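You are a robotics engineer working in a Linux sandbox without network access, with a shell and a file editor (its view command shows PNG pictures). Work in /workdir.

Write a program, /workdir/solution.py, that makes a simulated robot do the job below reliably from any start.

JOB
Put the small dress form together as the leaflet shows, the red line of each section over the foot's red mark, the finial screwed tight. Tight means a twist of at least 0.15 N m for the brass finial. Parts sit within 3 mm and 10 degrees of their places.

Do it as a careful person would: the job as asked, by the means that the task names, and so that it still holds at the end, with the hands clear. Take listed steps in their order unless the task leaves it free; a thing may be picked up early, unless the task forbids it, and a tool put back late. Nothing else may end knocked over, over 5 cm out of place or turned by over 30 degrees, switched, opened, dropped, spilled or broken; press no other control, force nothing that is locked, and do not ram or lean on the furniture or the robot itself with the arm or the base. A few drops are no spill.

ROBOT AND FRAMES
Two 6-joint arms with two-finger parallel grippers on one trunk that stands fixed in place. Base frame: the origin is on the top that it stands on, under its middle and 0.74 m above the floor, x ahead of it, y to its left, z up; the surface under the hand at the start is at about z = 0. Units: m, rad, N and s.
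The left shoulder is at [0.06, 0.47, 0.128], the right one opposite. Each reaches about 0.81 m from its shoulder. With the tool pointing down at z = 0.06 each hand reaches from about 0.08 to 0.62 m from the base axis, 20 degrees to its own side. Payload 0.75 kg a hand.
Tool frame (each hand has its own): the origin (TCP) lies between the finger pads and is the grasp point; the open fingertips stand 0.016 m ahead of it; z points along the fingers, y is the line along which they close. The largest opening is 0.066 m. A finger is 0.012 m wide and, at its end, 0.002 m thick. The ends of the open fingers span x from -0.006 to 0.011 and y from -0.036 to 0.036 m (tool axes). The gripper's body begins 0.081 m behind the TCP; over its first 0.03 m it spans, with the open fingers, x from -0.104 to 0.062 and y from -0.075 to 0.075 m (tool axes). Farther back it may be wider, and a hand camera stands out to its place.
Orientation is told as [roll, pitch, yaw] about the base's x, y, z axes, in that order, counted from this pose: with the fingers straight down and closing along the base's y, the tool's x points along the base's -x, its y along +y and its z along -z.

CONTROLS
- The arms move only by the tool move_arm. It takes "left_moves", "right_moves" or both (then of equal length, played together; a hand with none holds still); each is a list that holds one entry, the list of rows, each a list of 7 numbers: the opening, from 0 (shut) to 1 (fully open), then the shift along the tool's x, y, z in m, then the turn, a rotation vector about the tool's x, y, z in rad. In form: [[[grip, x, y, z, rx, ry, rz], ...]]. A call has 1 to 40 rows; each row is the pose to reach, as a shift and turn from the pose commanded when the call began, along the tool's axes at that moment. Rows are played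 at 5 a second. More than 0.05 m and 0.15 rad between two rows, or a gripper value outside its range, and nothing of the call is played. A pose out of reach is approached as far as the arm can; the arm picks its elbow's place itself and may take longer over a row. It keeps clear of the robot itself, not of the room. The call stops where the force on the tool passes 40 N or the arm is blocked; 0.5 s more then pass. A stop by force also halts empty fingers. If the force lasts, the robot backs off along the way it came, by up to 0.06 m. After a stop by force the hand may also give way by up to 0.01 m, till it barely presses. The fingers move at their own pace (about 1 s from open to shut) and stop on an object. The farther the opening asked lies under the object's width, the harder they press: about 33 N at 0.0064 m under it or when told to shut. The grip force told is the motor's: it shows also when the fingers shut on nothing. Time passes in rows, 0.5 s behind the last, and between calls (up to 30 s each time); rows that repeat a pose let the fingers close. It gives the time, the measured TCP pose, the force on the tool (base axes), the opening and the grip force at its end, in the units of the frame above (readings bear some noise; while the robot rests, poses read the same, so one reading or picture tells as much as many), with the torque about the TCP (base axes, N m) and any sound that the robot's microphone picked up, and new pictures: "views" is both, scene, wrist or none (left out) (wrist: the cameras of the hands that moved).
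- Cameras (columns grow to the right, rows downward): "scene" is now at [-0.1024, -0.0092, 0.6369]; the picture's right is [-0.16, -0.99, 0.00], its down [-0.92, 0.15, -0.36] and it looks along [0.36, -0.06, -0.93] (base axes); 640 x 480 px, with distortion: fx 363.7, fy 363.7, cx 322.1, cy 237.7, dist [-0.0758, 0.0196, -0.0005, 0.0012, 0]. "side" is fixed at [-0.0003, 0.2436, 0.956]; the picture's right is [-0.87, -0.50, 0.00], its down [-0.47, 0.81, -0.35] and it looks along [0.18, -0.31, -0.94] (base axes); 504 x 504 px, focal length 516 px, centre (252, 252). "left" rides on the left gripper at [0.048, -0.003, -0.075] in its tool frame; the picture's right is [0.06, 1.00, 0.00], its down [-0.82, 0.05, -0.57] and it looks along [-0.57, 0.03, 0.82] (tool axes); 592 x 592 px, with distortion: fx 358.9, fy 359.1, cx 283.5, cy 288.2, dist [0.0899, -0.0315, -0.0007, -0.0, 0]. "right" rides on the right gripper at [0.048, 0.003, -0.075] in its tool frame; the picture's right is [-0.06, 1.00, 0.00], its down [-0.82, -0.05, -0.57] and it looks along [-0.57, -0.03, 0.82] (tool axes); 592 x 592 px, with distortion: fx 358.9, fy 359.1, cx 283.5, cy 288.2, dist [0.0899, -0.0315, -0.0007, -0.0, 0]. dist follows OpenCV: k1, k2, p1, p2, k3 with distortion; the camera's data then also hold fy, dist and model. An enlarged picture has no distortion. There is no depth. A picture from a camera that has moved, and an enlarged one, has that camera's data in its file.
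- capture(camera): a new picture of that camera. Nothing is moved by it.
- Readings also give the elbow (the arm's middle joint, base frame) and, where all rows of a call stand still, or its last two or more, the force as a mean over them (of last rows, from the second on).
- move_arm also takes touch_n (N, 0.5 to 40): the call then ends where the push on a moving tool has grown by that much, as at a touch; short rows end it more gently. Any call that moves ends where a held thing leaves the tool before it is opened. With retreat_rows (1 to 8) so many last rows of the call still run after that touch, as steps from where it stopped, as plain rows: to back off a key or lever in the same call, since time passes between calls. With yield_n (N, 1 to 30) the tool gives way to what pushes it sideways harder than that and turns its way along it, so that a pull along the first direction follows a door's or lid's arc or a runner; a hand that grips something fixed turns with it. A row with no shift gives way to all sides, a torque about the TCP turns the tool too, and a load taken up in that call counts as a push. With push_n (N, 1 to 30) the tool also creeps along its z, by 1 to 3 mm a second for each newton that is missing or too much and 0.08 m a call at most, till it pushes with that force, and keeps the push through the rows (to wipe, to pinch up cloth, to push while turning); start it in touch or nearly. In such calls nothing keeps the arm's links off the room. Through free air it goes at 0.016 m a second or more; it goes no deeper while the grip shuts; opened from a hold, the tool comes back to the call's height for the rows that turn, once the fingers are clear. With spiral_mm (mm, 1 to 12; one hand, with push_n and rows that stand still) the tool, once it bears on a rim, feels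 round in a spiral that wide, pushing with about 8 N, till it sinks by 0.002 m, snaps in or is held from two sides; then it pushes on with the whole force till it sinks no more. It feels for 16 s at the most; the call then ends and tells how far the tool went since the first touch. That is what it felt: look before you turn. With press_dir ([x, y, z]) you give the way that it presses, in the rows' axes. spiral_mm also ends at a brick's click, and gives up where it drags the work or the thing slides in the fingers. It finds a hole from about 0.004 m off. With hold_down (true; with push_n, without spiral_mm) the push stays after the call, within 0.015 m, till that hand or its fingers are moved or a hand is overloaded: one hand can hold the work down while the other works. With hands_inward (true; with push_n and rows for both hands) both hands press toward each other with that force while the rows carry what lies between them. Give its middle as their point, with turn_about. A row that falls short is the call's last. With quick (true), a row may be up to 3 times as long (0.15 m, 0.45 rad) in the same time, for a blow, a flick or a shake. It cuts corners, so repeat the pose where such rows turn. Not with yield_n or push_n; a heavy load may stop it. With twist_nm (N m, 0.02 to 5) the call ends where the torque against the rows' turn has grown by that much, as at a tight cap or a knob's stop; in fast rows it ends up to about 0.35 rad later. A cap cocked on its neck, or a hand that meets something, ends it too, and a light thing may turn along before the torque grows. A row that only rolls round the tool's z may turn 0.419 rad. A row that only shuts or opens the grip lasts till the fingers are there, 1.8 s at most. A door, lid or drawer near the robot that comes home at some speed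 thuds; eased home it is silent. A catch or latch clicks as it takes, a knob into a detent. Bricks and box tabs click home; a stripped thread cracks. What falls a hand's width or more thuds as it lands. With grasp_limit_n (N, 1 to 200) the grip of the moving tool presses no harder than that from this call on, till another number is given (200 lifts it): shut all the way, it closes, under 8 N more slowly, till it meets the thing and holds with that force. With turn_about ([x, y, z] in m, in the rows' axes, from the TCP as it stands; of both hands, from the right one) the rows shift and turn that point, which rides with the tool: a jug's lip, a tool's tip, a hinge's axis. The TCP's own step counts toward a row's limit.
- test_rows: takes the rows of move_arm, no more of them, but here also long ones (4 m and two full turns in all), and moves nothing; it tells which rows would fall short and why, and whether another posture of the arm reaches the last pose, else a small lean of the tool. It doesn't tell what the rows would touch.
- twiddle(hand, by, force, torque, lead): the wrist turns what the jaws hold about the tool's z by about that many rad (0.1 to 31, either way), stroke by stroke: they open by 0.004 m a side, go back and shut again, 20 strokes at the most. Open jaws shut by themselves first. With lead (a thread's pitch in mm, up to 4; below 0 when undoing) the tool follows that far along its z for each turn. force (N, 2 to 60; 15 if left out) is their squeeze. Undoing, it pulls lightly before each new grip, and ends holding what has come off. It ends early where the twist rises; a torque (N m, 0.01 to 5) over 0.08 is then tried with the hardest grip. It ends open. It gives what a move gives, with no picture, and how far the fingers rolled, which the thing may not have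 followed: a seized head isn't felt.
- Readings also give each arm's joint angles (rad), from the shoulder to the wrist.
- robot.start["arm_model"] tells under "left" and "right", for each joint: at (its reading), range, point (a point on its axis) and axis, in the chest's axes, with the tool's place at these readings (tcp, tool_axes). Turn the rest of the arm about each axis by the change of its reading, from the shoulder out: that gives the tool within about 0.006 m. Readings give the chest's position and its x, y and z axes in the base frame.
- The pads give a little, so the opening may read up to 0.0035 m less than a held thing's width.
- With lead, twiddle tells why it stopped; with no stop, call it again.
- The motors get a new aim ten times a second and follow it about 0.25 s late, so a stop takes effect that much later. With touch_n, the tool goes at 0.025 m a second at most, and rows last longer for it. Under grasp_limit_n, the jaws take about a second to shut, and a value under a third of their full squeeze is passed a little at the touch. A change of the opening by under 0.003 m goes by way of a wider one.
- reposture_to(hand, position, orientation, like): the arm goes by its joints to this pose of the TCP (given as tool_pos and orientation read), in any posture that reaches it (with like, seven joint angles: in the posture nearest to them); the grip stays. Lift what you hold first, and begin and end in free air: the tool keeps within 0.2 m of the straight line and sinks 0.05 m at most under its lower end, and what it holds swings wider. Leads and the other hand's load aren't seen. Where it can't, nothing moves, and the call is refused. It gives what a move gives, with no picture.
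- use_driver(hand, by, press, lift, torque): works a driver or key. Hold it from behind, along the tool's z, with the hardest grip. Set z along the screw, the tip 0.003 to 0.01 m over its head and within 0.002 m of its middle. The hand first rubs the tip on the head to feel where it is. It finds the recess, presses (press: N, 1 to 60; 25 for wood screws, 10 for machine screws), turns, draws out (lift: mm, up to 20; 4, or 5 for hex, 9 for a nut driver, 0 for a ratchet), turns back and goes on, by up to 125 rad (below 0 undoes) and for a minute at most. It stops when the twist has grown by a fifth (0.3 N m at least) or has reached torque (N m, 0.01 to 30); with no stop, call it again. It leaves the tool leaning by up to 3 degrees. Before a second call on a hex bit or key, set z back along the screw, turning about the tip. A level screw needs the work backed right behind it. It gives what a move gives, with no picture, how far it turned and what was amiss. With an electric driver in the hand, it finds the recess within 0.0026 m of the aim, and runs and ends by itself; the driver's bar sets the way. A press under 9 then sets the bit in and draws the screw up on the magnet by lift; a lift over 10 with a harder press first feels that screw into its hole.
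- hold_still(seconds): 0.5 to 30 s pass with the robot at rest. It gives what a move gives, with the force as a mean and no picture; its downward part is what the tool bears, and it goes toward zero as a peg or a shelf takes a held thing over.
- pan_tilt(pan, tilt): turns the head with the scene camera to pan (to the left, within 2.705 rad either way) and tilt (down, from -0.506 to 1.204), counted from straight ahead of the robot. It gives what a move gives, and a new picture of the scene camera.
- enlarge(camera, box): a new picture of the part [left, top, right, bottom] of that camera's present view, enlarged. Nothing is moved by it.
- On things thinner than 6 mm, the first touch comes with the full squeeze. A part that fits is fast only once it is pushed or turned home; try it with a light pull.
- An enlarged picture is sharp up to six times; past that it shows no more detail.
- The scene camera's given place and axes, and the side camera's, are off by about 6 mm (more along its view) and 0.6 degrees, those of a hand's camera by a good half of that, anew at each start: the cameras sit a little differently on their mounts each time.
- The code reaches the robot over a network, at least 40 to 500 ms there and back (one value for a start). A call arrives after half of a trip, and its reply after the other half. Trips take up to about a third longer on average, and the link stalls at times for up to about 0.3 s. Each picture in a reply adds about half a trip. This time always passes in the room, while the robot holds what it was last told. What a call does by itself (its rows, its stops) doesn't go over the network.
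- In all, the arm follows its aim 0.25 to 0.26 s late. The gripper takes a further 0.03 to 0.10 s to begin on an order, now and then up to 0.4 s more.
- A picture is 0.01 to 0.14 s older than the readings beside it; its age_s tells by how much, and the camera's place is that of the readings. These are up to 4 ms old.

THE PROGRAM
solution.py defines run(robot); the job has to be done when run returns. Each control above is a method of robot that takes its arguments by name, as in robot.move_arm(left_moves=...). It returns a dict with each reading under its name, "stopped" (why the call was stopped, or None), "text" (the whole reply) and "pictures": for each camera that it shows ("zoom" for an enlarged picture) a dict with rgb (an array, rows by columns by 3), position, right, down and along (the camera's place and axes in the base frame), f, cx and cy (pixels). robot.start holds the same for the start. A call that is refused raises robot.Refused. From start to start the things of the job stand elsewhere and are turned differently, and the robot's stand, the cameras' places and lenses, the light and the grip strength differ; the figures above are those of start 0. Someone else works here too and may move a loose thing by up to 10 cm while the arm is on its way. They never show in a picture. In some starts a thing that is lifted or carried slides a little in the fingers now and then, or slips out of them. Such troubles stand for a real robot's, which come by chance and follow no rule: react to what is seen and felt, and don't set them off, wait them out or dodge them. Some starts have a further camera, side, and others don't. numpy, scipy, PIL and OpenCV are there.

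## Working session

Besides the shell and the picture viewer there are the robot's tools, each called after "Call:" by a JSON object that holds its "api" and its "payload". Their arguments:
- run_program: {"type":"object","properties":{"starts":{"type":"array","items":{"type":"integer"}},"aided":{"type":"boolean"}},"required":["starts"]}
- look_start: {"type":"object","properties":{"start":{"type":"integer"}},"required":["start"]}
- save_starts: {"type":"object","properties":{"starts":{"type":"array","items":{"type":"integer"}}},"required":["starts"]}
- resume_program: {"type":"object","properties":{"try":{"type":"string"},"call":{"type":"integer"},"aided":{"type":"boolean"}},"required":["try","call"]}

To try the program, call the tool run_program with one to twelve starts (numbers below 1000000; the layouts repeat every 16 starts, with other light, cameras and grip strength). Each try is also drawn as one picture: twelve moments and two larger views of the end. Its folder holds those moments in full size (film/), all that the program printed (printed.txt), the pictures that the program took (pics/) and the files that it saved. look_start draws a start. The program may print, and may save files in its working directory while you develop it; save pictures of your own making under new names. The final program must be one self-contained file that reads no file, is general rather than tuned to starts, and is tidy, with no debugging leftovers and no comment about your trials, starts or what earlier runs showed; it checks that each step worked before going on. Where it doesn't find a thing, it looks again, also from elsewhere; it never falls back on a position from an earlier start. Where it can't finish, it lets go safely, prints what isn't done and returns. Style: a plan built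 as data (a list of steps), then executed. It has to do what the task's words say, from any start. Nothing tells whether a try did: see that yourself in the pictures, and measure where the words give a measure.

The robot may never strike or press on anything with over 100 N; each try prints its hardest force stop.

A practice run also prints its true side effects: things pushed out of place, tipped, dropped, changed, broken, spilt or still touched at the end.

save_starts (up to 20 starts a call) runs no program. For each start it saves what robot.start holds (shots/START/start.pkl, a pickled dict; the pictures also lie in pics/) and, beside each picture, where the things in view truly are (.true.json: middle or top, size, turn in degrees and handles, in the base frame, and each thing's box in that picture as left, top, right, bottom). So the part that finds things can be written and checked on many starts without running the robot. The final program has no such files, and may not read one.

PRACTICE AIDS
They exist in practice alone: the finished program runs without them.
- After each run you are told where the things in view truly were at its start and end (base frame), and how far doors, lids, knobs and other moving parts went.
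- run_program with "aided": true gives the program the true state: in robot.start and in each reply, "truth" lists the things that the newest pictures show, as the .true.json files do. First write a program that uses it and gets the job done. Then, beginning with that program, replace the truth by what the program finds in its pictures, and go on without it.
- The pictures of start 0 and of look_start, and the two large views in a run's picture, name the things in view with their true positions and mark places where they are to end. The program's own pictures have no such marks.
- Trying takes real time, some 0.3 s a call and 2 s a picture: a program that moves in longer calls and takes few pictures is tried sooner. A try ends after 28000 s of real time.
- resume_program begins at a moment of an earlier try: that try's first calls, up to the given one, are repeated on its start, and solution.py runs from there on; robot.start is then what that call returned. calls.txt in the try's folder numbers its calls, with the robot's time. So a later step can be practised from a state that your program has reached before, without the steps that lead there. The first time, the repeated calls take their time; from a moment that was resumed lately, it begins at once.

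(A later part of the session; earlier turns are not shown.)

```bash
cd /workdir && ls && wc -l src/* && cat build.sh && cat tools_n.sh && ls runs | tail -5 && ls runs/016*
```

```text
__pycache__
build.sh
exp
mkres.sh
old
pics
runs
shots
solution.py
src
start0
tmp
tools_m.py
tools_n.sh
   120 src/a_head.py
   156 src/b_shapes.py
    93 src/bb_belief.py
    82 src/c_things.py
   209 src/e_fit.py
   123 src/f_find.py
   106 src/g_arm.py
   198 src/h_hand.py
   105 src/i_room.py
   221 src/j_cell.py
   181 src/k_holds.py
   251 src/m_work.py
   303 src/p_form.py
    51 src/z_plan.py
  2199 total
#!/bin/sh
export LC_ALL=C
if [ "$1" = final ]; then cat src/*.py > solution.py; else cat src/*.py $1 exp/wrap.py > solution.py; fi
python -m py_compile solution.py
#!/bin/sh
# notes of run $1 between calls $2 and $3, leaving out sightings of things other than those matching $4
awk -v a=$2 -v b=$3 '$1>=a && $1<=b' runs/$1/notes.txt | awk -v k="${4:-zzz}" '!/ see / || $4 ~ k' | cut -c1-135
016_start40
016_start41
016_start42
016_start44
016_start45
runs/016_start32:
calls.txt
film
film.png
log.pkl
notes.txt
pics
printed.txt
solution.py

runs/016_start33:
calls.txt
film
film.png
log.pkl
notes.txt
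pics
printed.txt
solution.py

runs/016_start34:
calls.txt
film
film.png
log.pkl
notes.txt
pics
printed.txt
solution.py

runs/016_start35:
calls.txt
film
film.png
log.pkl
notes.txt
pics
printed.txt
solution.py

runs/016_start38:
calls.txt
film
film.png
log.pkl
notes.txt
pics
printed.txt
solution.py

runs/016_start40:
calls.txt
film
film.png
log.pkl
notes.txt
pics
printed.txt
solution.py

runs/016_start41:
calls.txt
film
film.png
log.pkl
notes.txt
pics
printed.txt
solution.py

runs/016_start42:
calls.txt
film
film.png
log.pkl
notes.txt
pics
printed.txt
solution.py

runs/016_start44:
calls.txt
film
film.png
log.pkl
notes.txt
pics
printed.txt
solution.py

runs/016_start45:
calls.txt
film
film.png
log.pkl
notes.txt
pics
printed.txt
solution.py
```

```bash
cd /workdir && cat src/a_head.py src/b_shapes.py src/bb_belief.py src/c_things.py
```

```text
"""Assembles the small dress form as its leaflet shows."""
import itertools
from collections.abc import Callable
from contextlib import suppress
from dataclasses import dataclass
from functools import cached_property

import cv2
import numpy as np
from scipy.interpolate import PchipInterpolator
from scipy.sparse.csgraph import dijkstra
from scipy.spatial import cKDTree
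from scipy.spatial.transform import Rotation

MM = 0.001
DEG = np.pi / 180
UP = np.array([0.0, 0.0, 1.0])


# ---------------------------------------------------------------- geometry

def turn(vector):
    return cv2.Rodrigues(np.asarray(vector, float))[0]


def turn_of(R):
    return Rotation.from_matrix(R).as_rotvec()


def about_x(angle):
    c, s = np.cos(angle), np.sin(angle)
    return np.array([[1, 0, 0], [0, c, -s], [0, s, c]])


def about_y(angle):
    c, s = np.cos(angle), np.sin(angle)
    return np.array([[c, 0, s], [0, 1, 0], [-s, 0, c]])


def about_z(angle):
    c, s = np.cos(angle), np.sin(angle)
    return np.array([[c, -s, 0], [s, c, 0], [0, 0, 1]])


def pose(R=None, p=(0, 0, 0)):
    T = np.eye(4)
    if R is not None:
        T[:3, :3] = R
    T[:3, 3] = p
    return T


def inverse(T):
    return pose(T[:3, :3].T, -T[:3, :3].T @ T[:3, 3])


def apply(T, points):
    return np.asarray(points) @ T[:3, :3].T + T[:3, 3]


def shifted(T, shift):
    return pose(T[:3, :3], T[:3, 3] + shift)


def nudged(T, twist):
    """T after a shift and a turn about its own origin, both in base axes."""
    return pose(turn(twist[3:]) @ T[:3, :3], T[:3, 3] + twist[:3])


def twist_between(A, B):
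    return np.r_[B[:3, 3] - A[:3, 3], turn_of(B[:3, :3] @ A[:3, :3].T)]


def norm(v):
    return np.linalg.norm(v, axis=-1)


def unit(v):
    v = np.asarray(v, float)
    return v / np.maximum(norm(v), 1e-12)[..., None]


def wrap(angle, period=2 * np.pi):
    return (angle + period / 2) % period - period / 2


def heading(v):
    return np.arctan2(v[1], v[0])


def level(angle):
    return np.array([np.cos(angle), np.sin(angle), 0.0])


def angle_between(a, b):
    return np.arccos(np.clip(unit(a) @ unit(b), -1, 1))


def swing(a, b):
    """The smallest rotation that takes direction a to direction b."""
    return turn(unit(np.cross(a, b)) * angle_between(a, b))


def lever(reach):
    """Carries a twist about one point over to a point that lies so far from it."""
    L = np.eye(6)
    L[:3, 3:] = np.cross(reach, np.eye(3))
    return L


def scatter(T, shift, tilt, about):
    """The covariance of T's twist, if it may shift along and turn about the axes of another pose."""
    G = lever(T[:3, 3] - about[:3, 3]) @ np.kron(np.eye(2), about[:3, :3])
    return G * np.r_[np.broadcast_to(shift, 3), np.broadcast_to(tilt, 3)] ** 2 @ G.T


def widest(covariance, reach):
    """The largest spread, in m, that a twist's covariance gives a point so far from its origin."""
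    L = lever(reach)[:3]
    return np.sqrt(np.linalg.eigvalsh(L @ covariance @ L.T)[-1])


# ---------------------------------------------------------------- shapes

def thinned(points, spacing):
    points = points.reshape(-1, 3)
    return points[np.unique(np.round(points / spacing), axis=0, return_index=True)[1]]


class Lathe:
    """A round or oval solid. Rings in mm: z, half width, then half depths to the front (-y) and the back."""

    def __init__(self, rings, sharp=(), power=2.0):
        rings = np.array([(list(r) + [r[1]] * 2)[:4] for r in rings], float) * MM
        breaks = sorted({0, len(rings) - 1, *sharp})
        self.power, self.skins, profile = power, [], []
        angles = np.linspace(0, 2 * np.pi, 96, endpoint=False)
        for first, last in zip(breaks, breaks[1:]):
            part = rings[first:last + 1]
            along = np.r_[0, np.cumsum(norm(np.diff(part[:, :2], axis=0)))]
            dense = PchipInterpolator(along, part)(np.linspace(0, along[-1], int(along[-1] / MM) + 3))
            points = self.surface(dense, angles)
            around = np.roll(points, -1, 1) - np.roll(points, 1, 1)
            self.skins.append((points, unit(np.cross(around, np.gradient(points, axis=0))), unit(around)))
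            profile.append(dense)
        self.profile = np.vstack(profile)
        below = [np.tile(-UP, (len(angles), 1))] + [skin[1][-1] for skin in self.skins]
        above = [skin[1][0] for skin in self.skins] + [np.tile(UP, (len(angles), 1))]
        rims = [(skin[0][0], skin[2][0]) for skin in self.skins] + [(self.skins[-1][0][-1], self.skins[-1][2][-1])]
        self.edges = np.vstack([np.stack([*rim, a, b], 1) for rim, a, b in zip(rims, below, above)])
        wide = self.profile.max(0)
        self.box = np.array([[-wide[1], -wide[2], rings[0, 0]], [wide[1], wide[3], rings[-1, 0]]])

    def surface(self, rings, angles):
        c, s = np.cos(angles), np.sin(angles)
        scale = (abs(c) ** self.power + abs(s) ** self.power) ** (-1 / self.power)
        x, y = rings[:, 1:2] * c * scale, np.where(s < 0, rings[:, 2:3], rings[:, 3:4]) * s * scale
        return np.stack([x, y, rings[:, :1] + 0 * x], -1)

    def depth(self, X):
        """About how deep points lie inside; negative outside."""
        x, y, z = np.moveaxis(X, -1, 0)
        wide, front, back = (np.interp(z, self.profile[:, 0], self.profile[:, k]) for k in (1, 2, 3))
        deep = np.where(y < 0, front, back)
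        radius = (abs(x / wide) ** self.power + abs(y / deep) ** self.power) ** (1 / self.power)
        return np.minimum((1 - radius) * deep, np.minimum(z - self.box[0, 2], self.box[1, 2] - z))

    def outline(self, eye):
        """Points where the smooth sides turn away from the eye, and the outline's direction there."""
        found = []
        for points, normals, _ in self.skins:
            facing = np.sum(normals * (eye - points), -1)
            for axis in (0, 1):
                beside = np.roll(facing, -1, axis)
                cross = facing * beside < 0
                if axis == 0:
                    cross[-1] = False
                t = (facing[cross] / (facing[cross] - beside[cross]))[:, None]
                X, N = (a[cross] * (1 - t) + np.roll(a, -1, axis)[cross] * t for a in (points, normals))
                found.append(np.stack([X, unit(np.cross(N, eye - X)), N, N], 1))
        return np.vstack(found)

    def cloud(self, spacing):
        """Points on the convex hull."""
        z, sizes = self.profile[:, 0], self.profile[:, 1:]
        heights = np.linspace(z[0], z[-1], int(np.ptp(z) / MM) + 2)
        t = (heights[:, None, None] - z[:, None]) / (z - z[:, None] + 1e-12)
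        chords = sizes[:, None] + t[..., None] * (sizes - sizes[:, None])
        hull = np.c_[heights, np.where((abs(t - 0.5) < 0.501)[..., None], chords, 0).max((1, 2))]
        ends = [hull[k] * [1, s, s, s] for k in (0, -1) for s in np.arange(0, 1, MM / hull[k, 1])]
        return thinned(self.surface(np.vstack([hull, ends]), np.arange(0, 2 * np.pi, 0.02)), spacing)


class Prism:
    """A solid of rectangular rings in mm: z and a half width, or z, x0, x1, y0, y1."""

    def __init__(self, rings, hollow=False):
        self.rings = np.array([r if len(r) == 5 else (r[0], -r[1], r[1], -r[1], r[1]) for r in rings], float) * MM
        corners = np.array([[(x0, y0, z), (x1, y0, z), (x1, y1, z), (x0, y1, z)] for z, x0, x1, y0, y1 in self.rings])
        around = np.roll(corners, -1, 1) - corners
        sides = unit(np.cross(around[:-1], np.diff(corners, axis=0))) * (-1 if hollow else 1)
        faces = np.concatenate([np.tile(-UP, (1, 4, 1)), sides, np.tile(UP, (1, 4, 1))])
        lines = [(corners[i, k], around[i, k], faces[i, k], faces[i + 1, k])
                 for i in range(len(corners)) for k in range(4)]
        if not hollow:
            lines += [(corners[i, k], corners[i + 1, k] - corners[i, k], sides[i, k - 1], sides[i, k])
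                      for i in range(len(sides)) for k in range(4)]
        self.edges = np.array([(start + run * (j + 0.5) / n, unit(run), a, b) for start, run, a, b in lines
                               for n in [int(np.clip(norm(run) / MM, 1, 150))] for j in range(n)])
        self.corners, self.box = corners, np.array([corners.min((0, 1)), corners.max((0, 1))])

    def side_depth(self, X):
        x, y, z = np.moveaxis(X, -1, 0)
        x0, x1, y0, y1 = (np.interp(z, self.rings[:, 0], self.rings[:, k]) for k in (1, 2, 3, 4))
        return np.minimum(np.minimum(x - x0, x1 - x), np.minimum(y - y0, y1 - y))

    def depth(self, X):
        return np.minimum(self.side_depth(X), np.minimum(X[..., 2] - self.box[0, 2], self.box[1, 2] - X[..., 2]))

    def outline(self, eye):
        return np.zeros((0, 4, 3))

    def cloud(self, spacing):
        """Points on the faces."""
        c = self.corners
        sides = [(c[i, k - 1], c[i, k], c[i + 1, k], c[i + 1, k - 1]) for i in range(len(c) - 1) for k in range(4)]
        points = []
        for a, b, d, e in [c[0], c[-1], *sides]:
            u = np.linspace(0, 1, int(max(norm(b - a), norm(d - e)) / spacing) + 2)[:, None, None]
            v = np.linspace(0, 1, int(norm(e - a) / spacing) + 2)[:, None]
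            points.append(((a + u * (b - a)) * (1 - v) + (e + u * (d - e)) * v).reshape(-1, 3))
        return thinned(np.vstack(points), spacing / 2)


class Shape:
    """Solids with perhaps a square hole along z and a red line down the front of the first solid."""

    def __init__(self, solids, hole=None, red=0.0, spacing=2.5 * MM):
        self.solids, self.hole, self.red = solids, hole, np.zeros((0, 4, 3))
        edges = [s.edges for s in solids] + ([hole.edges] if hole else [])
        if red:
            angles = -np.pi / 2 + np.array([-red, 0, red])
            band = solids[0].surface(solids[0].profile, angles)
            run = unit(np.gradient(band, axis=0))
            normal = unit(np.cross([1, 0, 0], run[:, 1]))
            left, self.red, right = (np.stack([band[:, k], run[:, k], normal, normal], 1) for k in range(3))
            edges += [left, right]
        self.edges = np.vstack(edges)
        self.box = np.array([np.min([s.box[0] for s in solids], 0), np.max([s.box[1] for s in solids], 0)])
        self.middle = self.box.mean(0)
        self.corners = np.array(list(itertools.product(*self.box.T)))
        self.height = self.box[1, 2]
        self.cloud = np.vstack([s.cloud(spacing) for s in solids])

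    def facing(self, eye):
        """The edges and outlines that face the eye: rows of point, direction and the normals of both faces."""
        toward = unit(eye - self.edges[:, 0])
        front = np.sum(self.edges[:, 2:] * toward[:, None], -1).max(1) > 0.05
        return np.vstack([self.edges[front]] + [s.outline(eye) for s in self.solids])

    def hides(self, X, eye, margin):
        """Which of the points lie behind this shape, grown by the margin, as seen from the eye."""
        hidden = np.zeros(len(X), bool)
        ray = eye - X + 1e-9
        steps = np.linspace(0.1, 1, 18) ** 2
        for solid in self.solids:
            ends = (solid.box + [[-margin], [margin]] - X[:, None]) / ray[:, None]
            near, far = np.maximum(ends.min(1).max(1), 0), np.minimum(ends.max(1).min(1), 1)
            rows = np.flatnonzero((far > near) & ~hidden)
            if len(rows):
                P = X[rows, None] + ray[rows, None] * (near[rows, None] + (far - near)[rows, None] * steps)[..., None]
                depth = solid.depth(P)
                if self.hole and margin < 0:
                    depth = np.minimum(depth, -self.hole.side_depth(P))
                hidden[rows] = depth.max(1) > -margin
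        return hidden


# ---------------------------------------------------------------- what is believed of all poses

class Frame:
    """A pose that rides on its parent's. Its unknowns are a twist in its own axes."""
    size = 6

    def __init__(self, local, parent=None):
        self.local, self.parent = local, parent

    @property
    def T(self):
        return self.local if self.parent is None else self.parent.T @ self.local

    def slopes(self):
        return np.kron(np.eye(2), self.T[:3, :3])

    def nudge(self, step):
        self.local = self.local @ pose(turn(step[3:]), step[:3])


class Belief:
    """A Kalman filter over the errors of the arms and cameras and the poses of the things."""

    def __init__(self):
        self.slots, self.P = {}, np.zeros((0, 0))

    def add(self, frame, spreads=0.0):
        self.slots[frame] = slice(len(self.P), len(self.P) + frame.size)
        self.P = np.pad(self.P, (0, frame.size))
        self.fade(frame, 0, spreads)
        return frame

    def slopes(self, frame, seen_from=None):
        """How the frame's twist, or its twist relative to another frame, changes with the unknowns."""
        J, origin = np.zeros((6, len(self.P))), frame.T[:3, 3]
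        for link, sign in ((frame, 1), (seen_from, -1)):
            while link:
                J[:, self.slots[link]] += sign * lever(origin - link.T[:3, 3]) @ link.slopes()
                link = link.parent
        return J

    def covariance(self, frame, seen_from=None):
        J = self.slopes(frame, seen_from)
        return J @ self.P @ J.T

    def doubt(self, frame, seen_from, point):
        """The largest spread, in m, of a point of the frame relative to the other frame."""
        return widest(self.covariance(frame, seen_from), frame.T[:3, :3] @ point)

    def loosen(self, frame, shift, tilt, about):
        own = frame.slopes()
        self.P[self.slots[frame], self.slots[frame]] += own.T @ scatter(frame.T, shift, tilt, about) @ own

    def fade(self, frame, kept, spreads=0.0):
        """Lets what is known of the frame give way to fresh errors of these spreads."""
        slot = self.slots[frame]
        self.P[slot] *= kept
        self.P[:, slot] *= kept
        self.P[slot, slot] += np.eye(frame.size) * np.square(spreads) * (1 - kept ** 2)

    def put(self, frame, T, parent=None):
        """Forgets what was known of the frame, and sets its pose."""
        self.fade(frame, 0)
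        frame.parent, frame.local = parent, T if parent is None else inverse(parent.T) @ T

    def attach(self, frame, parent):
        """Lets the frame ride on another parent from now on."""
        F, T = np.eye(len(self.P)), frame.T
        F[self.slots[frame]] = frame.slopes().T @ self.slopes(frame, parent)
        self.P = F @ self.P @ F.T
        frame.parent, frame.local = parent, T if parent is None else inverse(parent.T) @ T

    def fuse(self, frame, seen_from, T, weight, pull=0.0):
        """Takes in that the frame lies at T, or a pull away, were the other frame right. The weight may be singular."""
        relative = T if seen_from is None else inverse(seen_from.T) @ T
        moved = np.zeros(len(self.P))
        for _ in range(3):
            J = self.slopes(frame, seen_from)
            gain = self.P @ J.T @ np.linalg.inv(np.eye(6) + weight @ J @ self.P @ J.T)
            miss = twist_between(frame.T, relative if seen_from is None else seen_from.T @ relative)
            step = gain @ (weight @ (miss + J @ moved) + pull) - moved
            for link, slot in self.slots.items():
                link.nudge(step[slot])
            moved += step
        self.P = self.P - gain @ weight @ J @ self.P
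        self.P = (self.P + self.P.T) / 2

    def pin(self, frame, seen_from, T, shift, tilt, about):
        """Takes in that the frame lies at T, to within these spreads along and about the axes of another pose."""
        G = np.linalg.inv(lever(frame.T[:3, 3] - about[:3, 3]) @ np.kron(np.eye(2), about[:3, :3]))
        self.fuse(frame, seen_from, T, G.T / np.r_[np.broadcast_to(shift, 3), np.broadcast_to(tilt, 3)] ** 2 @ G)


# ---------------------------------------------------------------- the things on the table
# Each has z up its axis from its underside, and its front (the red line) toward -y.

def bored(rings, sharp=(), power=2.0, red=0.0, floor=None):
    top = rings[-1][0]
    mouth = [(0, 7.9), (1.5, 6.4)] if floor is None else [(floor, 6.4)]
    return Shape([Lathe(rings, sharp, power)], Prism([*mouth, (top - 1.5, 6.4), (top, 7.9)], hollow=True), red)


SHAPES = {
    "foot": bored([(0, 57.7), (7.8, 58), (12, 55.1), (15.7, 38.1), (21.6, 21.8), (25.9, 17.9), (40, 18)],
                  sharp=(1, 2, 5), red=0.1, floor=12),
    "pole": Shape([Prism([(0, 4.5), (3, 6), (258.2, 6), (261.8, 3.1)]), Lathe([(30, 17), (34, 17)]),
                   Lathe([(261.8, 2.9), (272.3, 2.9)])]),
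    "column": bored([(0, 16), (3.8, 16), (7, 12.5), (12, 14.2), (18, 14.8), (24, 14.3), (29, 12.2), (32, 16), (36, 16)],
                    sharp=(1, 2, 6, 7)),
    "hip": bored([(0, 43.1, 26.7, 28.1), (9.9, 43.2, 26.5, 28.8), (19.8, 43.2, 26.5, 29), (29.7, 42, 26.2, 25.4),
                  (39.5, 39.4, 25.5, 23.3), (50, 35.1, 24.1, 23.6)], power=2.34, red=0.09),
    "waist": bored([(0, 35.1, 24.1, 23.5), (8.9, 31.6, 22.7, 19.8), (18.8, 29.6, 21.9, 19.9), (29.7, 31, 22.6, 20.7),
                    (42, 34.1, 24.9, 22.1)], power=2.34, red=0.09),
    "bust": bored([(0, 34.1, 24.9, 22), (9.9, 36, 29.1, 22.6), (21.8, 37.4, 32, 23.4), (33.6, 39, 30.3, 23.6),
                   (44.5, 41.5, 25.3, 22.7), (52.4, 45.1, 21, 19.7), (57.4, 44.4, 18.5, 18.2), (62.3, 39.5, 16.5, 16.7),
                   (66.3, 31.6, 15.3, 15.6), (71, 16.9, 14, 14.6)], power=2.34, red=0.09),
    "neck": bored([(0, 13.5), (10, 12.6), (20, 13.6)]),
    "plate": bored([(0, 15), (0.8, 15.9), (8, 16), (9, 15)], sharp=(1, 2)),
    "finial": Shape([Lathe([(0, 9.7), (3, 10), (5.3, 8.1), (9, 11.4), (13, 13.4), (17, 13.1), (20, 13.2), (23, 10.3),
                            (26, 6), (30.4, 2.3)], sharp=(1, 2))]),
    "section board": Shape([Prism([(0.3, -95, 95, -135, 135), (7.8, -95, 95, -135, 135)])], spacing=4 * MM),
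    "pole board": Shape([Prism([(0.3, -85, 85, -145, 145), (7.8, -85, 85, -145, 145)])], spacing=4 * MM),
    "leaflet": Shape([Prism([(0, -210, 210, -95, -94), (265, -210, 210, 52, 53)])], spacing=8 * MM),
}
RESTS = Shape([Prism([(z + end, -20, 20, -20, -6) for end in (-6, 6)]) for z in (78.5, 214.5)])  # in the pole's frame

# Brightness, redness and yellowness as logarithms relative to the table's: lowest and highest.
COLOURS = {
    "black": ((-2.0, -0.14, -0.13), (-0.35, 0.04, 0.05)),
    "wood": ((-0.4, 0.12, 0.18), (0.5, 0.25, 0.34)),
    "canvas": ((-0.55, -0.01, 0.065), (0.45, 0.09, 0.17)),
    "dark wood": ((-1.2, 0.14, 0.06), (-0.3, 0.45, 0.33)),
    "brass": ((-1.0, 0.13, 0.38), (0.4, 0.4, 1.5)),
    "red": ((-1.2, 0.5, -0.2), (0.3, 2.0, 0.3)),
    "paper": ((0.25, -0.06, -0.14), (1.2, 0.06, 0.06)),
    "steel": ((-0.7, -0.08, -0.1), (0.8, 0.05, 0.04)),
}


@dataclass
class Looks:
    """The colour that marks a thing and all that it shows, the tilts it can rest in and its turns to try (degrees)."""
    mark: str
    colours: tuple
    tilts: tuple
    turns: range


BOARD = Looks("wood", ("wood", "canvas"), (0,), range(0, 180, 2))
SECTION = Looks("canvas", ("canvas", "wood", "red", "black"), (0, 90, -90, 180), range(0, 360, 18))
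TURNED_WOOD = Looks("dark wood", ("dark wood", "black"), (0, 90), range(0, 180, 18))
LOOKS = {
    "foot": Looks("black", ("black", "red"), (0,), range(0, 360, 10)),
    "pole": Looks("brass", ("steel", "brass"), (90,), range(0, 360, 2)),
    "bust": SECTION, "hip": SECTION, "waist": SECTION, "column": TURNED_WOOD, "plate": TURNED_WOOD,
    "finial": Looks("brass", ("brass",), (0, 76, 139), range(0, 360, 24)),
    "neck": Looks("canvas", ("canvas", "wood", "black"), (0, 90), range(0, 180, 18)),
    "section board": BOARD, "pole board": BOARD,
    "leaflet": Looks("paper", ("paper",), (0,), range(-150, -30, 3)),
}
FLAT = ("foot", "section board", "pole board", "leaflet")
TABLE = np.array([[-0.07, -0.55], [0.66, 0.55]])


class Thing(Frame):
    def __init__(self, name):
        super().__init__(np.eye(4))
        self.name, self.shape, self.looks = name, SHAPES[name], LOOKS[name]
        self.found, self.front, self.failed = False, 0.0, []

    @property
    def middle(self):
        return apply(self.T, self.shape.middle)
```

```bash
cd /workdir && cat src/e_fit.py src/f_find.py src/g_arm.py
```

```text
# ---------------------------------------------------------------- fitting shapes to pictures

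def told_pose(picture):
    u, _, vt = np.linalg.svd(np.array([picture["right"], picture["down"], picture["along"]]).T)
    return pose(u @ vt, picture["position"])


def undistorted(picture):
    rgb = np.ascontiguousarray(picture["rgb"])
    if "dist" not in picture:
        return rgb
    lens, pinhole = (np.array([[picture["f"], 0, picture["cx"] - 0.5], [0, picture[fy], picture["cy"] - 0.5], [0, 0, 1]])
                     for fy in ("fy", "f"))
    maps = cv2.initUndistortRectifyMap(lens, np.array(picture["dist"]), None, pinhole, rgb.shape[1::-1], cv2.CV_32FC1)
    return cv2.remap(rgb, *maps, cv2.INTER_CUBIC, borderMode=cv2.BORDER_REPLICATE)


def stitched(tiles):
    """One picture from enlarged ones of a camera that stood still."""
    f = tiles[0]["f"]
    ends = np.array([(np.array([[0, 0], t["rgb"].shape[1::-1]]) - [t["cx"], t["cy"]]) * f / t["f"] for t in tiles])
    centre, size = -ends[:, 0].min(0) - 8, (np.ptp(ends, axis=(0, 1)) - 16).astype(int)
    rgb = np.zeros((size[1], size[0], 3), np.uint8)
    for border in (cv2.BORDER_REPLICATE, cv2.BORDER_TRANSPARENT):
        for tile in tiles:
            scale = f / tile["f"]
            warp = np.c_[np.eye(2) * scale, centre - 0.5 - scale * (np.array([tile["cx"], tile["cy"]]) - 0.5)]
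            cv2.warpAffine(np.ascontiguousarray(tile["rgb"]), warp, tuple(size.tolist()), rgb, cv2.INTER_LINEAR, border)
    return dict(tiles[0], rgb=rgb, cx=centre[0], cy=centre[1])


@dataclass
class Sighting:
    """A pose fitted to a picture, the edges' weight and pull on it, and the share of the points that lie on edges."""
    T: np.ndarray
    weight: np.ndarray
    pull: np.ndarray
    share: float
    count: int


class View:
    """A picture and the frame of the camera that took it."""

    def __init__(self, picture, camera):
        self.camera, self.f, self.rgb = camera, picture["f"], undistorted(picture)
        self.centre = np.array([picture["cx"], picture["cy"]]) - 0.5
        self.size = np.array(self.rgb.shape[1::-1])
        r, g, b = np.moveaxis(np.log(cv2.GaussianBlur(self.rgb.astype(np.float32), (0, 0), 0.7) + 25), -1, 0)
        self.tones = np.dstack([(r + g + b) / 3, (r - g) * 1.5, (g - b) * 1.2])
        self.grain = 1.5 * np.median(norm(np.diff(self.tones[::4], axis=1))) + 0.002
        self.maps = {}

    @property
    def eye(self):
        return self.camera.T[:3, 3]

    def scale(self, X):
        """Pixels to the metre at this point."""
        return self.f / max(apply(inverse(self.camera.T), X)[2], 0.02)

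    def project(self, X):
        Y = apply(inverse(self.camera.T), X)
        return self.f * Y[..., :2] / np.maximum(Y[..., 2:], 1e-3) + self.centre

    def ray(self, pixel):
        flat = (np.asarray(pixel) - self.centre) / self.f
        return unit(np.concatenate([flat, np.ones_like(flat[..., :1])], -1) @ self.camera.T[:3, :3].T)

    def at_height(self, pixel, z):
        ray = self.ray(pixel)
        return self.eye + ray * (z - self.eye[2]) / ray[..., 2:]

    def inside(self, pixels, border=3):
        return np.all((pixels > border) & (pixels < self.size - 1 - border), -1)

    def sample(self, image, pixels):
        at = pixels.astype(np.float32).reshape(len(pixels), -1, 2)
        values = cv2.remap(image, at, None, cv2.INTER_LINEAR, borderMode=cv2.BORDER_REPLICATE)
        return values.reshape(pixels.shape[:-1] + image.shape[2:])

    @cached_property
    def shades(self):
        r, g, b = np.moveaxis(np.log(cv2.GaussianBlur(self.rgb.astype(np.float32), (0, 0), 1) + 8), -1, 0)
        shades = np.dstack([(r + g + b) / 3, r - g, g - b])
        some = shades[::6, ::6].reshape(-1, 3)
        grey = (norm(some[:, 1:] - [0, 0.05]) < 0.14) & (some[:, 0] > 4.3)
        return shades - (np.median(some[grey], 0) if grey.sum() > 100 else np.float32([4.8, 0, 0.05]))

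    def colour(self, pixels, *names):
        """How far, from 0 to 1, the picture shows one of these colours there."""
        shades = self.sample(self.shades, pixels)
        within = [np.minimum(shades - COLOURS[name][0], COLOURS[name][1] - shades) / [0.15, 0.04, 0.04] for name in names]
        return np.clip(0.7 + np.min(within, -1), 0, 1).max(0) * self.inside(pixels, 0)

    def trace(self, shape, T, hiders=(), spacing=5):
        """Points and directions, in the shape's frame, of its edges that this picture should show."""
        rows = shape.facing(apply(inverse(T), self.eye))
        X = apply(T, rows[:, 0])
        pixels = self.project(X)
        along = self.project(X + rows[:, 1] @ T[:3, :3].T * MM) - pixels
        shown = np.flatnonzero(self.inside(pixels) & (norm(along) * norm(X - self.eye) > 0.15 * self.f * MM))
        shown = shown[in_sight(X[shown], self.eye, [(shape, T, -0.12 * MM), *hiders])]
        cells = (pixels[shown] // spacing) @ [3, 30000] + np.arctan2(*along[shown].T) % np.pi // (np.pi / 3)
        return rows[shown[np.unique(cells, return_index=True)[1]], :2]

    def lay(self, T, trace):
        """The traced points in the base frame and in the picture, and their normals in the picture."""
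        X = apply(T, trace[:, 0])
        pixels = self.project(X)
        along = unit(self.project(X + trace[:, 1] @ T[:3, :3].T * 1e-4) - pixels)
        return X, pixels, along[:, ::-1] * [1, -1]

    def edges_across(self, pixels, normals, reach):
        """The offsets and the clearness of the edges that cross each normal."""
        steps = np.arange(-reach - 2, reach + 3)
        aside = normals[:, ::-1] * [1, -1]
        places = pixels[:, None] + normals[:, None] * steps[:, None]
        strips = np.array([self.sample(self.tones, places + k * aside[:, None]) for k in (-2, 0, 2)])
        across = norm(np.gradient(strips.mean(0), axis=1))
        lengthwise = norm(strips[2] - strips[0]) / 4
        before, here, after = across[:, :-2], across[:, 1:-1], across[:, 2:]
        peak = (here > before) & (here >= after) & (here > 2 * lengthwise[:, 1:-1]) & self.inside(places[:, 1:-1], 1)
        offsets = steps[1:-1] + 0.5 * (before - after) / np.minimum(before - 2 * here + after, -1e-9)
        strength = np.maximum(here - self.grain, 0)
        return np.where(peak, offsets, 0), peak * strength / (strength + 2.5 * self.grain)

    def line_maps(self, cell):
        """For eight directions, how clearly an edge of it passes through or beside each cell of the picture."""
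        if cell not in self.maps:
            gx, gy = (cv2.Sobel(self.tones, cv2.CV_32F, *k, scale=1 / 8) for k in ((1, 0), (0, 1)))
            double = np.sum(gx * gx - gy * gy, -1) + 2j * np.sum(gx * gy, -1)
            strength = np.maximum(np.sqrt(abs(double)) - 1.5 * self.grain, 0)
            strength, angle = strength / (strength + 3 * self.grain), np.angle(double)
            square = np.ones((cell, cell), np.uint8)
            maps = [cv2.dilate((strength * np.clip(3 * np.cos(angle - k * np.pi / 4) - 1.8, 0, 1)).astype(np.float32),
                               square)[cell // 2::cell, cell // 2::cell] for k in range(8)]
            self.maps[cell] = [np.pad(cv2.GaussianBlur(m, (0, 0), 0.6), 60) for m in maps]
        return self.maps[cell]

    def colour_map(self, cell, names):
        if (cell, names) not in self.maps:
            pixels = np.dstack(np.meshgrid(*(np.arange(cell // 2, size, cell) for size in self.size)))
            self.maps[cell, names] = np.pad(self.colour(pixels, *names).astype(np.float32), 60)
        return self.maps[cell, names]

    def slide(self, T, trace, reach, coarseness=0.9 * MM, patches=()):
        """The pose, shifted across the view by up to the reach, that lays the most points on edges, and its score.

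        Patches of pixels, colours and a weight add to the score where they come to lie on those colours.
        """
        X, pixels, normals = self.lay(T, trace[::len(trace) // 200 + 1])
        middle = X.mean(0)
        cell = int(np.clip(round(self.scale(middle) * coarseness), 2, 6))
        n = int(np.clip(reach * self.scale(middle) / cell, 1, 59))

        def gathered(maps, pixels):
            spots = (np.clip(pixels + 0.5, 0, self.size - 1) // cell).astype(int) + 60
            return sum(m[y - n:y + n + 1, x - n:x + n + 1] for m, (x, y) in zip(maps, spots)) / len(spots)

        kinds = np.round(np.arctan2(normals[:, 1], normals[:, 0]) * 8 / np.pi).astype(int) % 8
        score = gathered([self.line_maps(cell)[k] for k in kinds], pixels)
        for patch, names, weight in patches:
            score += weight * gathered(itertools.repeat(self.colour_map(cell, names)), patch)
        gy, gx = np.mgrid[-n:n + 1, -n:n + 1]
        best = np.argmax(score * (1 - 0.1 * (gx ** 2 + gy ** 2) / n ** 2))
        ray = self.ray(self.project(middle) + cell * np.array([gx.flat[best], gy.flat[best]]))
        return shifted(T, self.eye + ray * norm(middle - self.eye) - middle), score.flat[best]

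    def edge_terms(self, T, trace, spread):
        """The weight of the twist that would bring the traced points onto their likeliest edges, and its pull."""
        X, pixels, normals = self.lay(T, trace)
        offsets, clearness = self.edges_across(pixels, normals, int(2.5 * spread) + 1)
        likely = clearness * np.exp(-0.5 * (offsets / spread) ** 2)
        misses, trust = offsets[np.arange(len(X)), likely.argmax(1)], likely.max(1) ** 2 / (likely.sum(1) + 0.05)
        R = self.camera.T[:3, :3]
        Y = (X - self.eye) @ R
        slope = np.c_[normals, -np.sum(normals * Y[:, :2], 1) / Y[:, 2]] * self.f / Y[:, 2:] @ R.T
        J = np.c_[slope, np.cross(X - T[:3, 3], slope)]
        noise = 0.4 + 0.15 * spread ** 2 + (0.15 * MM * self.f / Y[:, 2]) ** 2
        weighted = J.T * trust / noise * min(1, 60 / len(X))
        return weighted @ J, weighted @ misses

    def fit(self, shape, T, prior, covariance, hiders=(), spreads=(8, 5, 3, 2, 1.3, 1.3)):
        """Moves the shape from T till its edges lie on the picture's, held toward a prior pose."""
        for round_, spread in enumerate(spreads):
            if round_ % 2 == 0:
                trace = self.trace(shape, T, hiders)
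            if len(trace) < 8:
                return Sighting(T, np.zeros((6, 6)), np.zeros(6), 0.0, 0)
            for _ in range(2):
                weight, pull = self.edge_terms(T, trace, spread)
                step = np.linalg.solve(np.eye(6) + covariance @ weight, covariance @ pull + twist_between(T, prior))
                T, pull = nudged(T, step), pull - weight @ step
        X, pixels, normals = self.lay(T, trace)
        offsets, clearness = self.edges_across(pixels, normals, 3)
        near = abs(offsets) < 0.8 + 0.2 * MM * self.scale(X.mean(0))
        return Sighting(T, weight, pull, float(np.minimum(2 * clearness * near, 1).max(1).mean()), len(trace))


def in_sight(X, eye, hiders):
    """Which points none of the hiders (shape, pose, margin) hides from the eye."""
    clear = np.ones(len(X), bool)
    for shape, T, margin in hiders:
        local = inverse(T)
        clear[clear] = ~shape.hides(apply(local, X[clear]), apply(local, eye), margin)
    return clear


# ---------------------------------------------------------------- finding things

HALF_TURN = pose(about_z(np.pi))


def red_vote(view, shape, T, hiders):
    """Millimetres of the red line that show where they should, less those that face the camera well and don't."""
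    X = apply(T, shape.red[:, 0])
    facing = np.sum(shape.red[:, 2] @ T[:3, :3].T * unit(view.eye - X), 1)
    shown = np.flatnonzero((facing > 0.2) & view.inside(view.project(X)))
    shown = shown[in_sight(X[shown], view.eye, [(shape, T, -0.3 * MM), *hiders])]
    if not len(shown):
        return 0.0
    across = X[shown, None] + np.outer([-3, -1.5, 0, 1.5, 3], T[:3, 0]) * MM
    red = view.colour(view.project(across), "red").max(1)
    return red.sum() - (np.sum(facing[shown] > 0.5) if red.sum() < 3 else 0)


def mark_of(thing, tilt):
    """What gives the thing away at this tilt: a colour or the hole, its place on the thing and its radius."""
    if thing.looks.mark == "canvas" and tilt in (0, 180):
        return "hole", UP * thing.shape.height * (tilt == 0), 6 * MM
    box = thing.shape.solids[1].box if thing.name == "pole" else thing.shape.box
    return thing.looks.mark, box.mean(0), np.sort(box[1] - box[0])[1] / 2


def seeds(view, mark, radius, height, hiders, count=5):
    """Places at this height where the mark gathers at about its size."""
    step = max(2 * MM, radius / 20)
    grid = np.stack(np.meshgrid(*(np.arange(a, b, step) for a, b in TABLE.T), [height]), -1)[:, :, 0]
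    pixels = view.project(grid)

    def blur(values, size):
        return cv2.GaussianBlur(values.astype(np.float32), (0, 0), size / step)

    if mark == "hole":
        light, wood = blur(view.sample(view.shades, pixels)[..., 0], MM), blur(view.colour(pixels, "wood"), MM)
        ring = [np.round(level(a)[:2] * 11 * MM / step).astype(int) for a in np.arange(12) * np.pi / 6]
        light_around, wood_around = (np.array([np.roll(m, k, (0, 1)) for k in ring]) for m in (light, wood))
        gathered = (light_around.mean(0) - 0.5 * light_around.std(0) - blur(light, 3 * MM) - 0.15) * wood_around.mean(0)
    else:
        marked = view.colour(pixels, mark)
        gathered = blur(marked, 0.55 * radius) - 2 * blur(marked, 2 * radius)
    peaks = (gathered == cv2.dilate(gathered, np.ones([int(2 * radius / step) | 1] * 2, np.uint8))) & (gathered > 0.03)
    places = grid[peaks][np.argsort(-gathered[peaks])]
    return places[in_sight(places + 0.03 * (places - view.eye), view.eye, hiders) | (radius > 0.05)][:count]


def rest_spreads(thing, T):
    """How far a thing that was just found may be from where it seems, as the arguments of scatter."""
    middle = pose(None, apply(T, thing.shape.middle))
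    if thing.name in FLAT:
        return np.array([20, 20, 0.3]) * MM, np.array([0.1, 0.1, 20]) * DEG, middle
    return np.array([20, 20, 5]) * MM, np.array([4 if thing.name == "pole" else 10] * 2 + [30]) * DEG, middle


def leaning(thing):
    """The upset of a thing that leans on a board's edge in another way than is believed."""
    return 3 * MM, np.array([11, 11, 8]) * DEG, pose(None, thing.middle)


def pushed(thing):
    """The upset of a flat thing that someone has pushed over the table."""
    return np.array([35, 35, 0.1]) * MM, np.array([0.1, 0.1, 12]) * DEG, pose(None, thing.middle)


def patches(view, thing, T):
    """Pixels just inside the thing's outline, which should show its colours, and just outside, which shouldn't."""
    shape = thing.shape
    cloud = shape.solids[0].corners.reshape(-1, 3) if thing.name == "pole" else shape.cloud[::len(shape.cloud) // 500 + 1]
    hull = cv2.convexHull(view.project(apply(T, cloud)).astype(np.float32))[:, 0]
    loop = np.vstack([hull, hull[:1]])
    run = np.r_[0, np.cumsum(norm(np.diff(loop, axis=0)))]
    rim = np.stack([np.interp(np.arange(40) * run[-1] / 40, run, loop[:, k]) for k in (0, 1)], 1)
    outward = unit(np.roll(rim, -1, 0) - np.roll(rim, 1, 0))[:, ::-1] * [1, -1]
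    aside = outward * view.scale(T[:3, 3]) * (3 * MM + 0.02 * np.ptp(shape.box, axis=0)[0])
    return [(rim - aside, thing.looks.colours, 0.5), (rim + aside, (thing.looks.mark,), -0.5)]


def likeness(view, thing, sighting, hiders):
    """How well edges, colours and the red line agree with the thing in that pose."""
    if sighting.count < 20:
        return 0.0
    within, without = (view.colour(patch[view.inside(patch) | ~view.inside(patch).any()], *names).mean()
                       for patch, names, _ in patches(view, thing, sighting.T))
    return (sighting.share * min(1, (within - without) / 0.6)
            + 0.06 * np.tanh(red_vote(view, thing.shape, sighting.T, hiders) / 15))


def laid_out(view, thing, R, spot, place, reach):
    """The score and the pose of the thing, turned so, where it fits best with its spot about at the place."""
    T, score = pose(R, place - R @ spot), 0.0
    for _ in range(1 + (reach > 40 * MM)):
        trace = view.trace(thing.shape, T, spacing=4)
        if len(trace) > 20:
            T, score = view.slide(T, trace, reach, 2 * MM + reach / 25, patches(view, thing, T))
            T = pose(R, view.at_height(view.project(apply(T, spot)), place[2]) - R @ spot)
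    return score, T


def refined(view, thing, T, hiders, slack):
    """Likeness and pose of the thing, fitted from T on. Slack is the covariance that the camera's error adds."""
    sighting = view.fit(thing.shape, T, T, scatter(T, *rest_spreads(thing, T)) + slack(T), hiders)
    tilt = angle_between(sighting.T[:3, 2], UP) / DEG
    off = min(abs(tilt - abs(resting)) for resting in thing.looks.tilts) * DEG
    return likeness(view, thing, sighting, hiders) - 0.04 * (tilt > 45) - 0.5 * off ** 2, sighting.T


def candidates(view, thing, hiders, slack):
    """Likeness and pose of the thing wherever it may be."""
    results = []
    for tilt in thing.looks.tilts:
        mark, spot, radius = mark_of(thing, tilt)
        tipped = about_x(tilt * DEG)
        height = spot @ tipped[2] - (thing.shape.cloud @ tipped[2]).min() + (0 if thing.name in FLAT else 5 * MM)
        for place in seeds(view, mark, radius, height, hiders):
            tried = [laid_out(view, thing, about_z(yaw * DEG) @ tipped, spot, place, 4 * MM + 0.5 * radius)
                     for yaw in thing.looks.turns]
            results += [refined(view, thing, T, hiders, slack)
                        for score, T in sorted(tried, key=lambda t: -t[0])[:3] if score > 0.4]
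    return results


# ---------------------------------------------------------------- the arm's joints and body
# Joint angles are the same for both arms here, and poses count from the shoulder.

UPPER_ARM, ELBOW_BEND, FOREARM, WRIST_TO_TCP = np.hypot(0.3, 0.06), np.arctan2(0.06, 0.3), 0.3, 0.1998
LOWEST = np.array([-2.6, -1.7, 0.45, -2.9, 0.2, -2.9])
HIGHEST = np.array([2.6, 1.17, 3.05, 2.9, 2.16, 2.9])
OPENING = 0.066
DOWN = np.diag([-1.0, 1.0, -1.0])


def link_poses(q):
    """The poses of the upper arm, the forearm, the wrist and the tool."""
    upper = about_z(q[0]) @ about_y(q[1])
    fore = upper @ about_y(q[2])
    wrist = fore @ about_z(q[3]) @ about_y(q[4])
    elbow = upper @ [0.06, 0, 0.3]
    centre = elbow + fore[:, 2] * FOREARM
    return (pose(upper), pose(fore, elbow), pose(wrist, centre),
            pose(wrist @ about_z(q[5]), centre + wrist[:, 2] * WRIST_TO_TCP))


def tool_pose(q):
    return link_poses(q)[3]


def joints_for(T):
    """The joint angles that reach the pose, or come nearest, with the elbow up and the wrist bent forward."""
    centre = T[:3, 3] - T[:3, 2] * WRIST_TO_TCP
    span = np.clip(norm(centre), 0.05, UPPER_ARM + FOREARM - 1e-9)
    raised = np.arccos((UPPER_ARM ** 2 + span ** 2 - FOREARM ** 2) / (2 * UPPER_ARM * span))
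    bent = np.arccos((span ** 2 - UPPER_ARM ** 2 - FOREARM ** 2) / (2 * UPPER_ARM * FOREARM))
    q0, q1, q2 = heading(centre), angle_between(centre, UP) - raised - ELBOW_BEND, bent + ELBOW_BEND
    M = (about_z(q0) @ about_y(q1 + q2)).T @ T[:3, :3]
    return np.array([q0, q1, q2, heading(M[:, 2]), np.arccos(np.clip(M[2, 2], -1, 1)), np.arctan2(M[2, 1], -M[2, 0])])


def within_range(q):
    return bool(np.all(q > LOWEST) and np.all(q < HIGHEST))


def joint_axes(q):
    """Each joint's axis and a point on it."""
    upper, fore, wrist, _ = link_poses(q)
    return (np.array([UP, upper[:3, 1], upper[:3, 1], fore[:3, 2], wrist[:3, 1], wrist[:3, 2]]),
            np.array([upper[:3, 3]] * 2 + [fore[:3, 3]] + [wrist[:3, 3]] * 3))


def gravity_torques(q):
    upper, fore, wrist, tool = link_poses(q)
    masses = [(0.8, 1, apply(upper, [0.04, 0, 0.195])), (0.32, 2, apply(fore, [0, 0, 0.105])),
              (0.41, 3, apply(fore, [0, 0, 0.24])), (0.12, 4, apply(wrist, [0, 0, 0.045])),
              (0.65, 5, apply(tool, [-0.018, 0, -0.095]))]
    axes, points = joint_axes(q)
    return sum(-9.81 * kg * np.sum(np.cross(UP, axes) * (at - points), 1) * (np.arange(6) <= last)
               for kg, last, at in masses)


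class Linkage(Frame):
    """The tool as seen from the shoulder. Its unknowns are each joint's zero error and its give under load."""
    size = 12

    def __init__(self, shoulder):
        super().__init__(np.eye(4), shoulder)
        self.errors, self.read, self.q = np.zeros(12), np.zeros(6), np.zeros(6)

    def error(self, q):
        return self.errors[:6] + self.errors[6:] * gravity_torques(q)

    def nudge(self, step):
        self.errors = self.errors + step
        self.q = self.read + self.error(self.read)
        self.local = tool_pose(self.q)

    def slopes(self):
        axes, points = joint_axes(self.q)
        J = np.kron(np.eye(2), self.parent.T[:3, :3]) @ np.c_[np.cross(axes, self.local[:3, 3] - points), axes].T
        return np.c_[J, J * gravity_torques(self.read)]


def block(x, y, z):
    return Prism([(end, *x, *y) for end in z])


def pointing(azimuth, tilt):
    """The tool's axes when it leans from straight down toward the azimuth, its camera underneath."""
    return about_z(azimuth) @ about_y(-tilt) @ DOWN


# The link that each piece rides on, its shape, and how far it keeps off things when it has to come close.
BODY = [
    (0, Shape([block((-25, 25), (-50, 50), (90, 300)), block((0, 85), (-50, 50), (275, 325))], spacing=30 * MM), 15 * MM),
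    (1, Shape([block((-25, 25), (-42, 42), (-20, 90)), block((-22, 22), (-28, 28), (90, 320))], spacing=22 * MM), 12 * MM),
    (2, Shape([block((-45, 22), (-30, 30), (-15, 70))], spacing=18 * MM), 10 * MM),
    (3, Shape([block((-22, 22), (-75, 75), (-100, -81)), block((-45, 25), (-25, 25), (-135, -100)),
               block((-108, -45), (-25, 25), (-143, -103)), block((22, 62), (-18, 18), (-105, -78))],
              spacing=8 * MM), 6 * MM),
]
FINGERS = {side: Shape([Prism([(z, x0, x1, *sorted((0, side * thick))) for z, x0, x1, thick in
                               [(-81, -28, 30, 30), (-50, -28, 30, 24), (16, -6, 9, 2.5)]])], spacing=5 * MM)
           for side in (-1, 1)}
# What the robot keeps its own arms off: each pedestal, from its shoulder, and the head's mast.
PEDESTAL = Shape([Lathe([(-128, 107), (-36, 105)], power=2.7), Lathe([(-36, 66), (25, 54)])], spacing=4 * MM)
MAST = Shape([Lathe([(0, 60), (16, 60)]), block((-42, 42), (-42, 42), (0, 58)),
              Prism([(40, -42, 22, -29, 29), (600, -182, -118, -29, 29)])], spacing=6 * MM)
```

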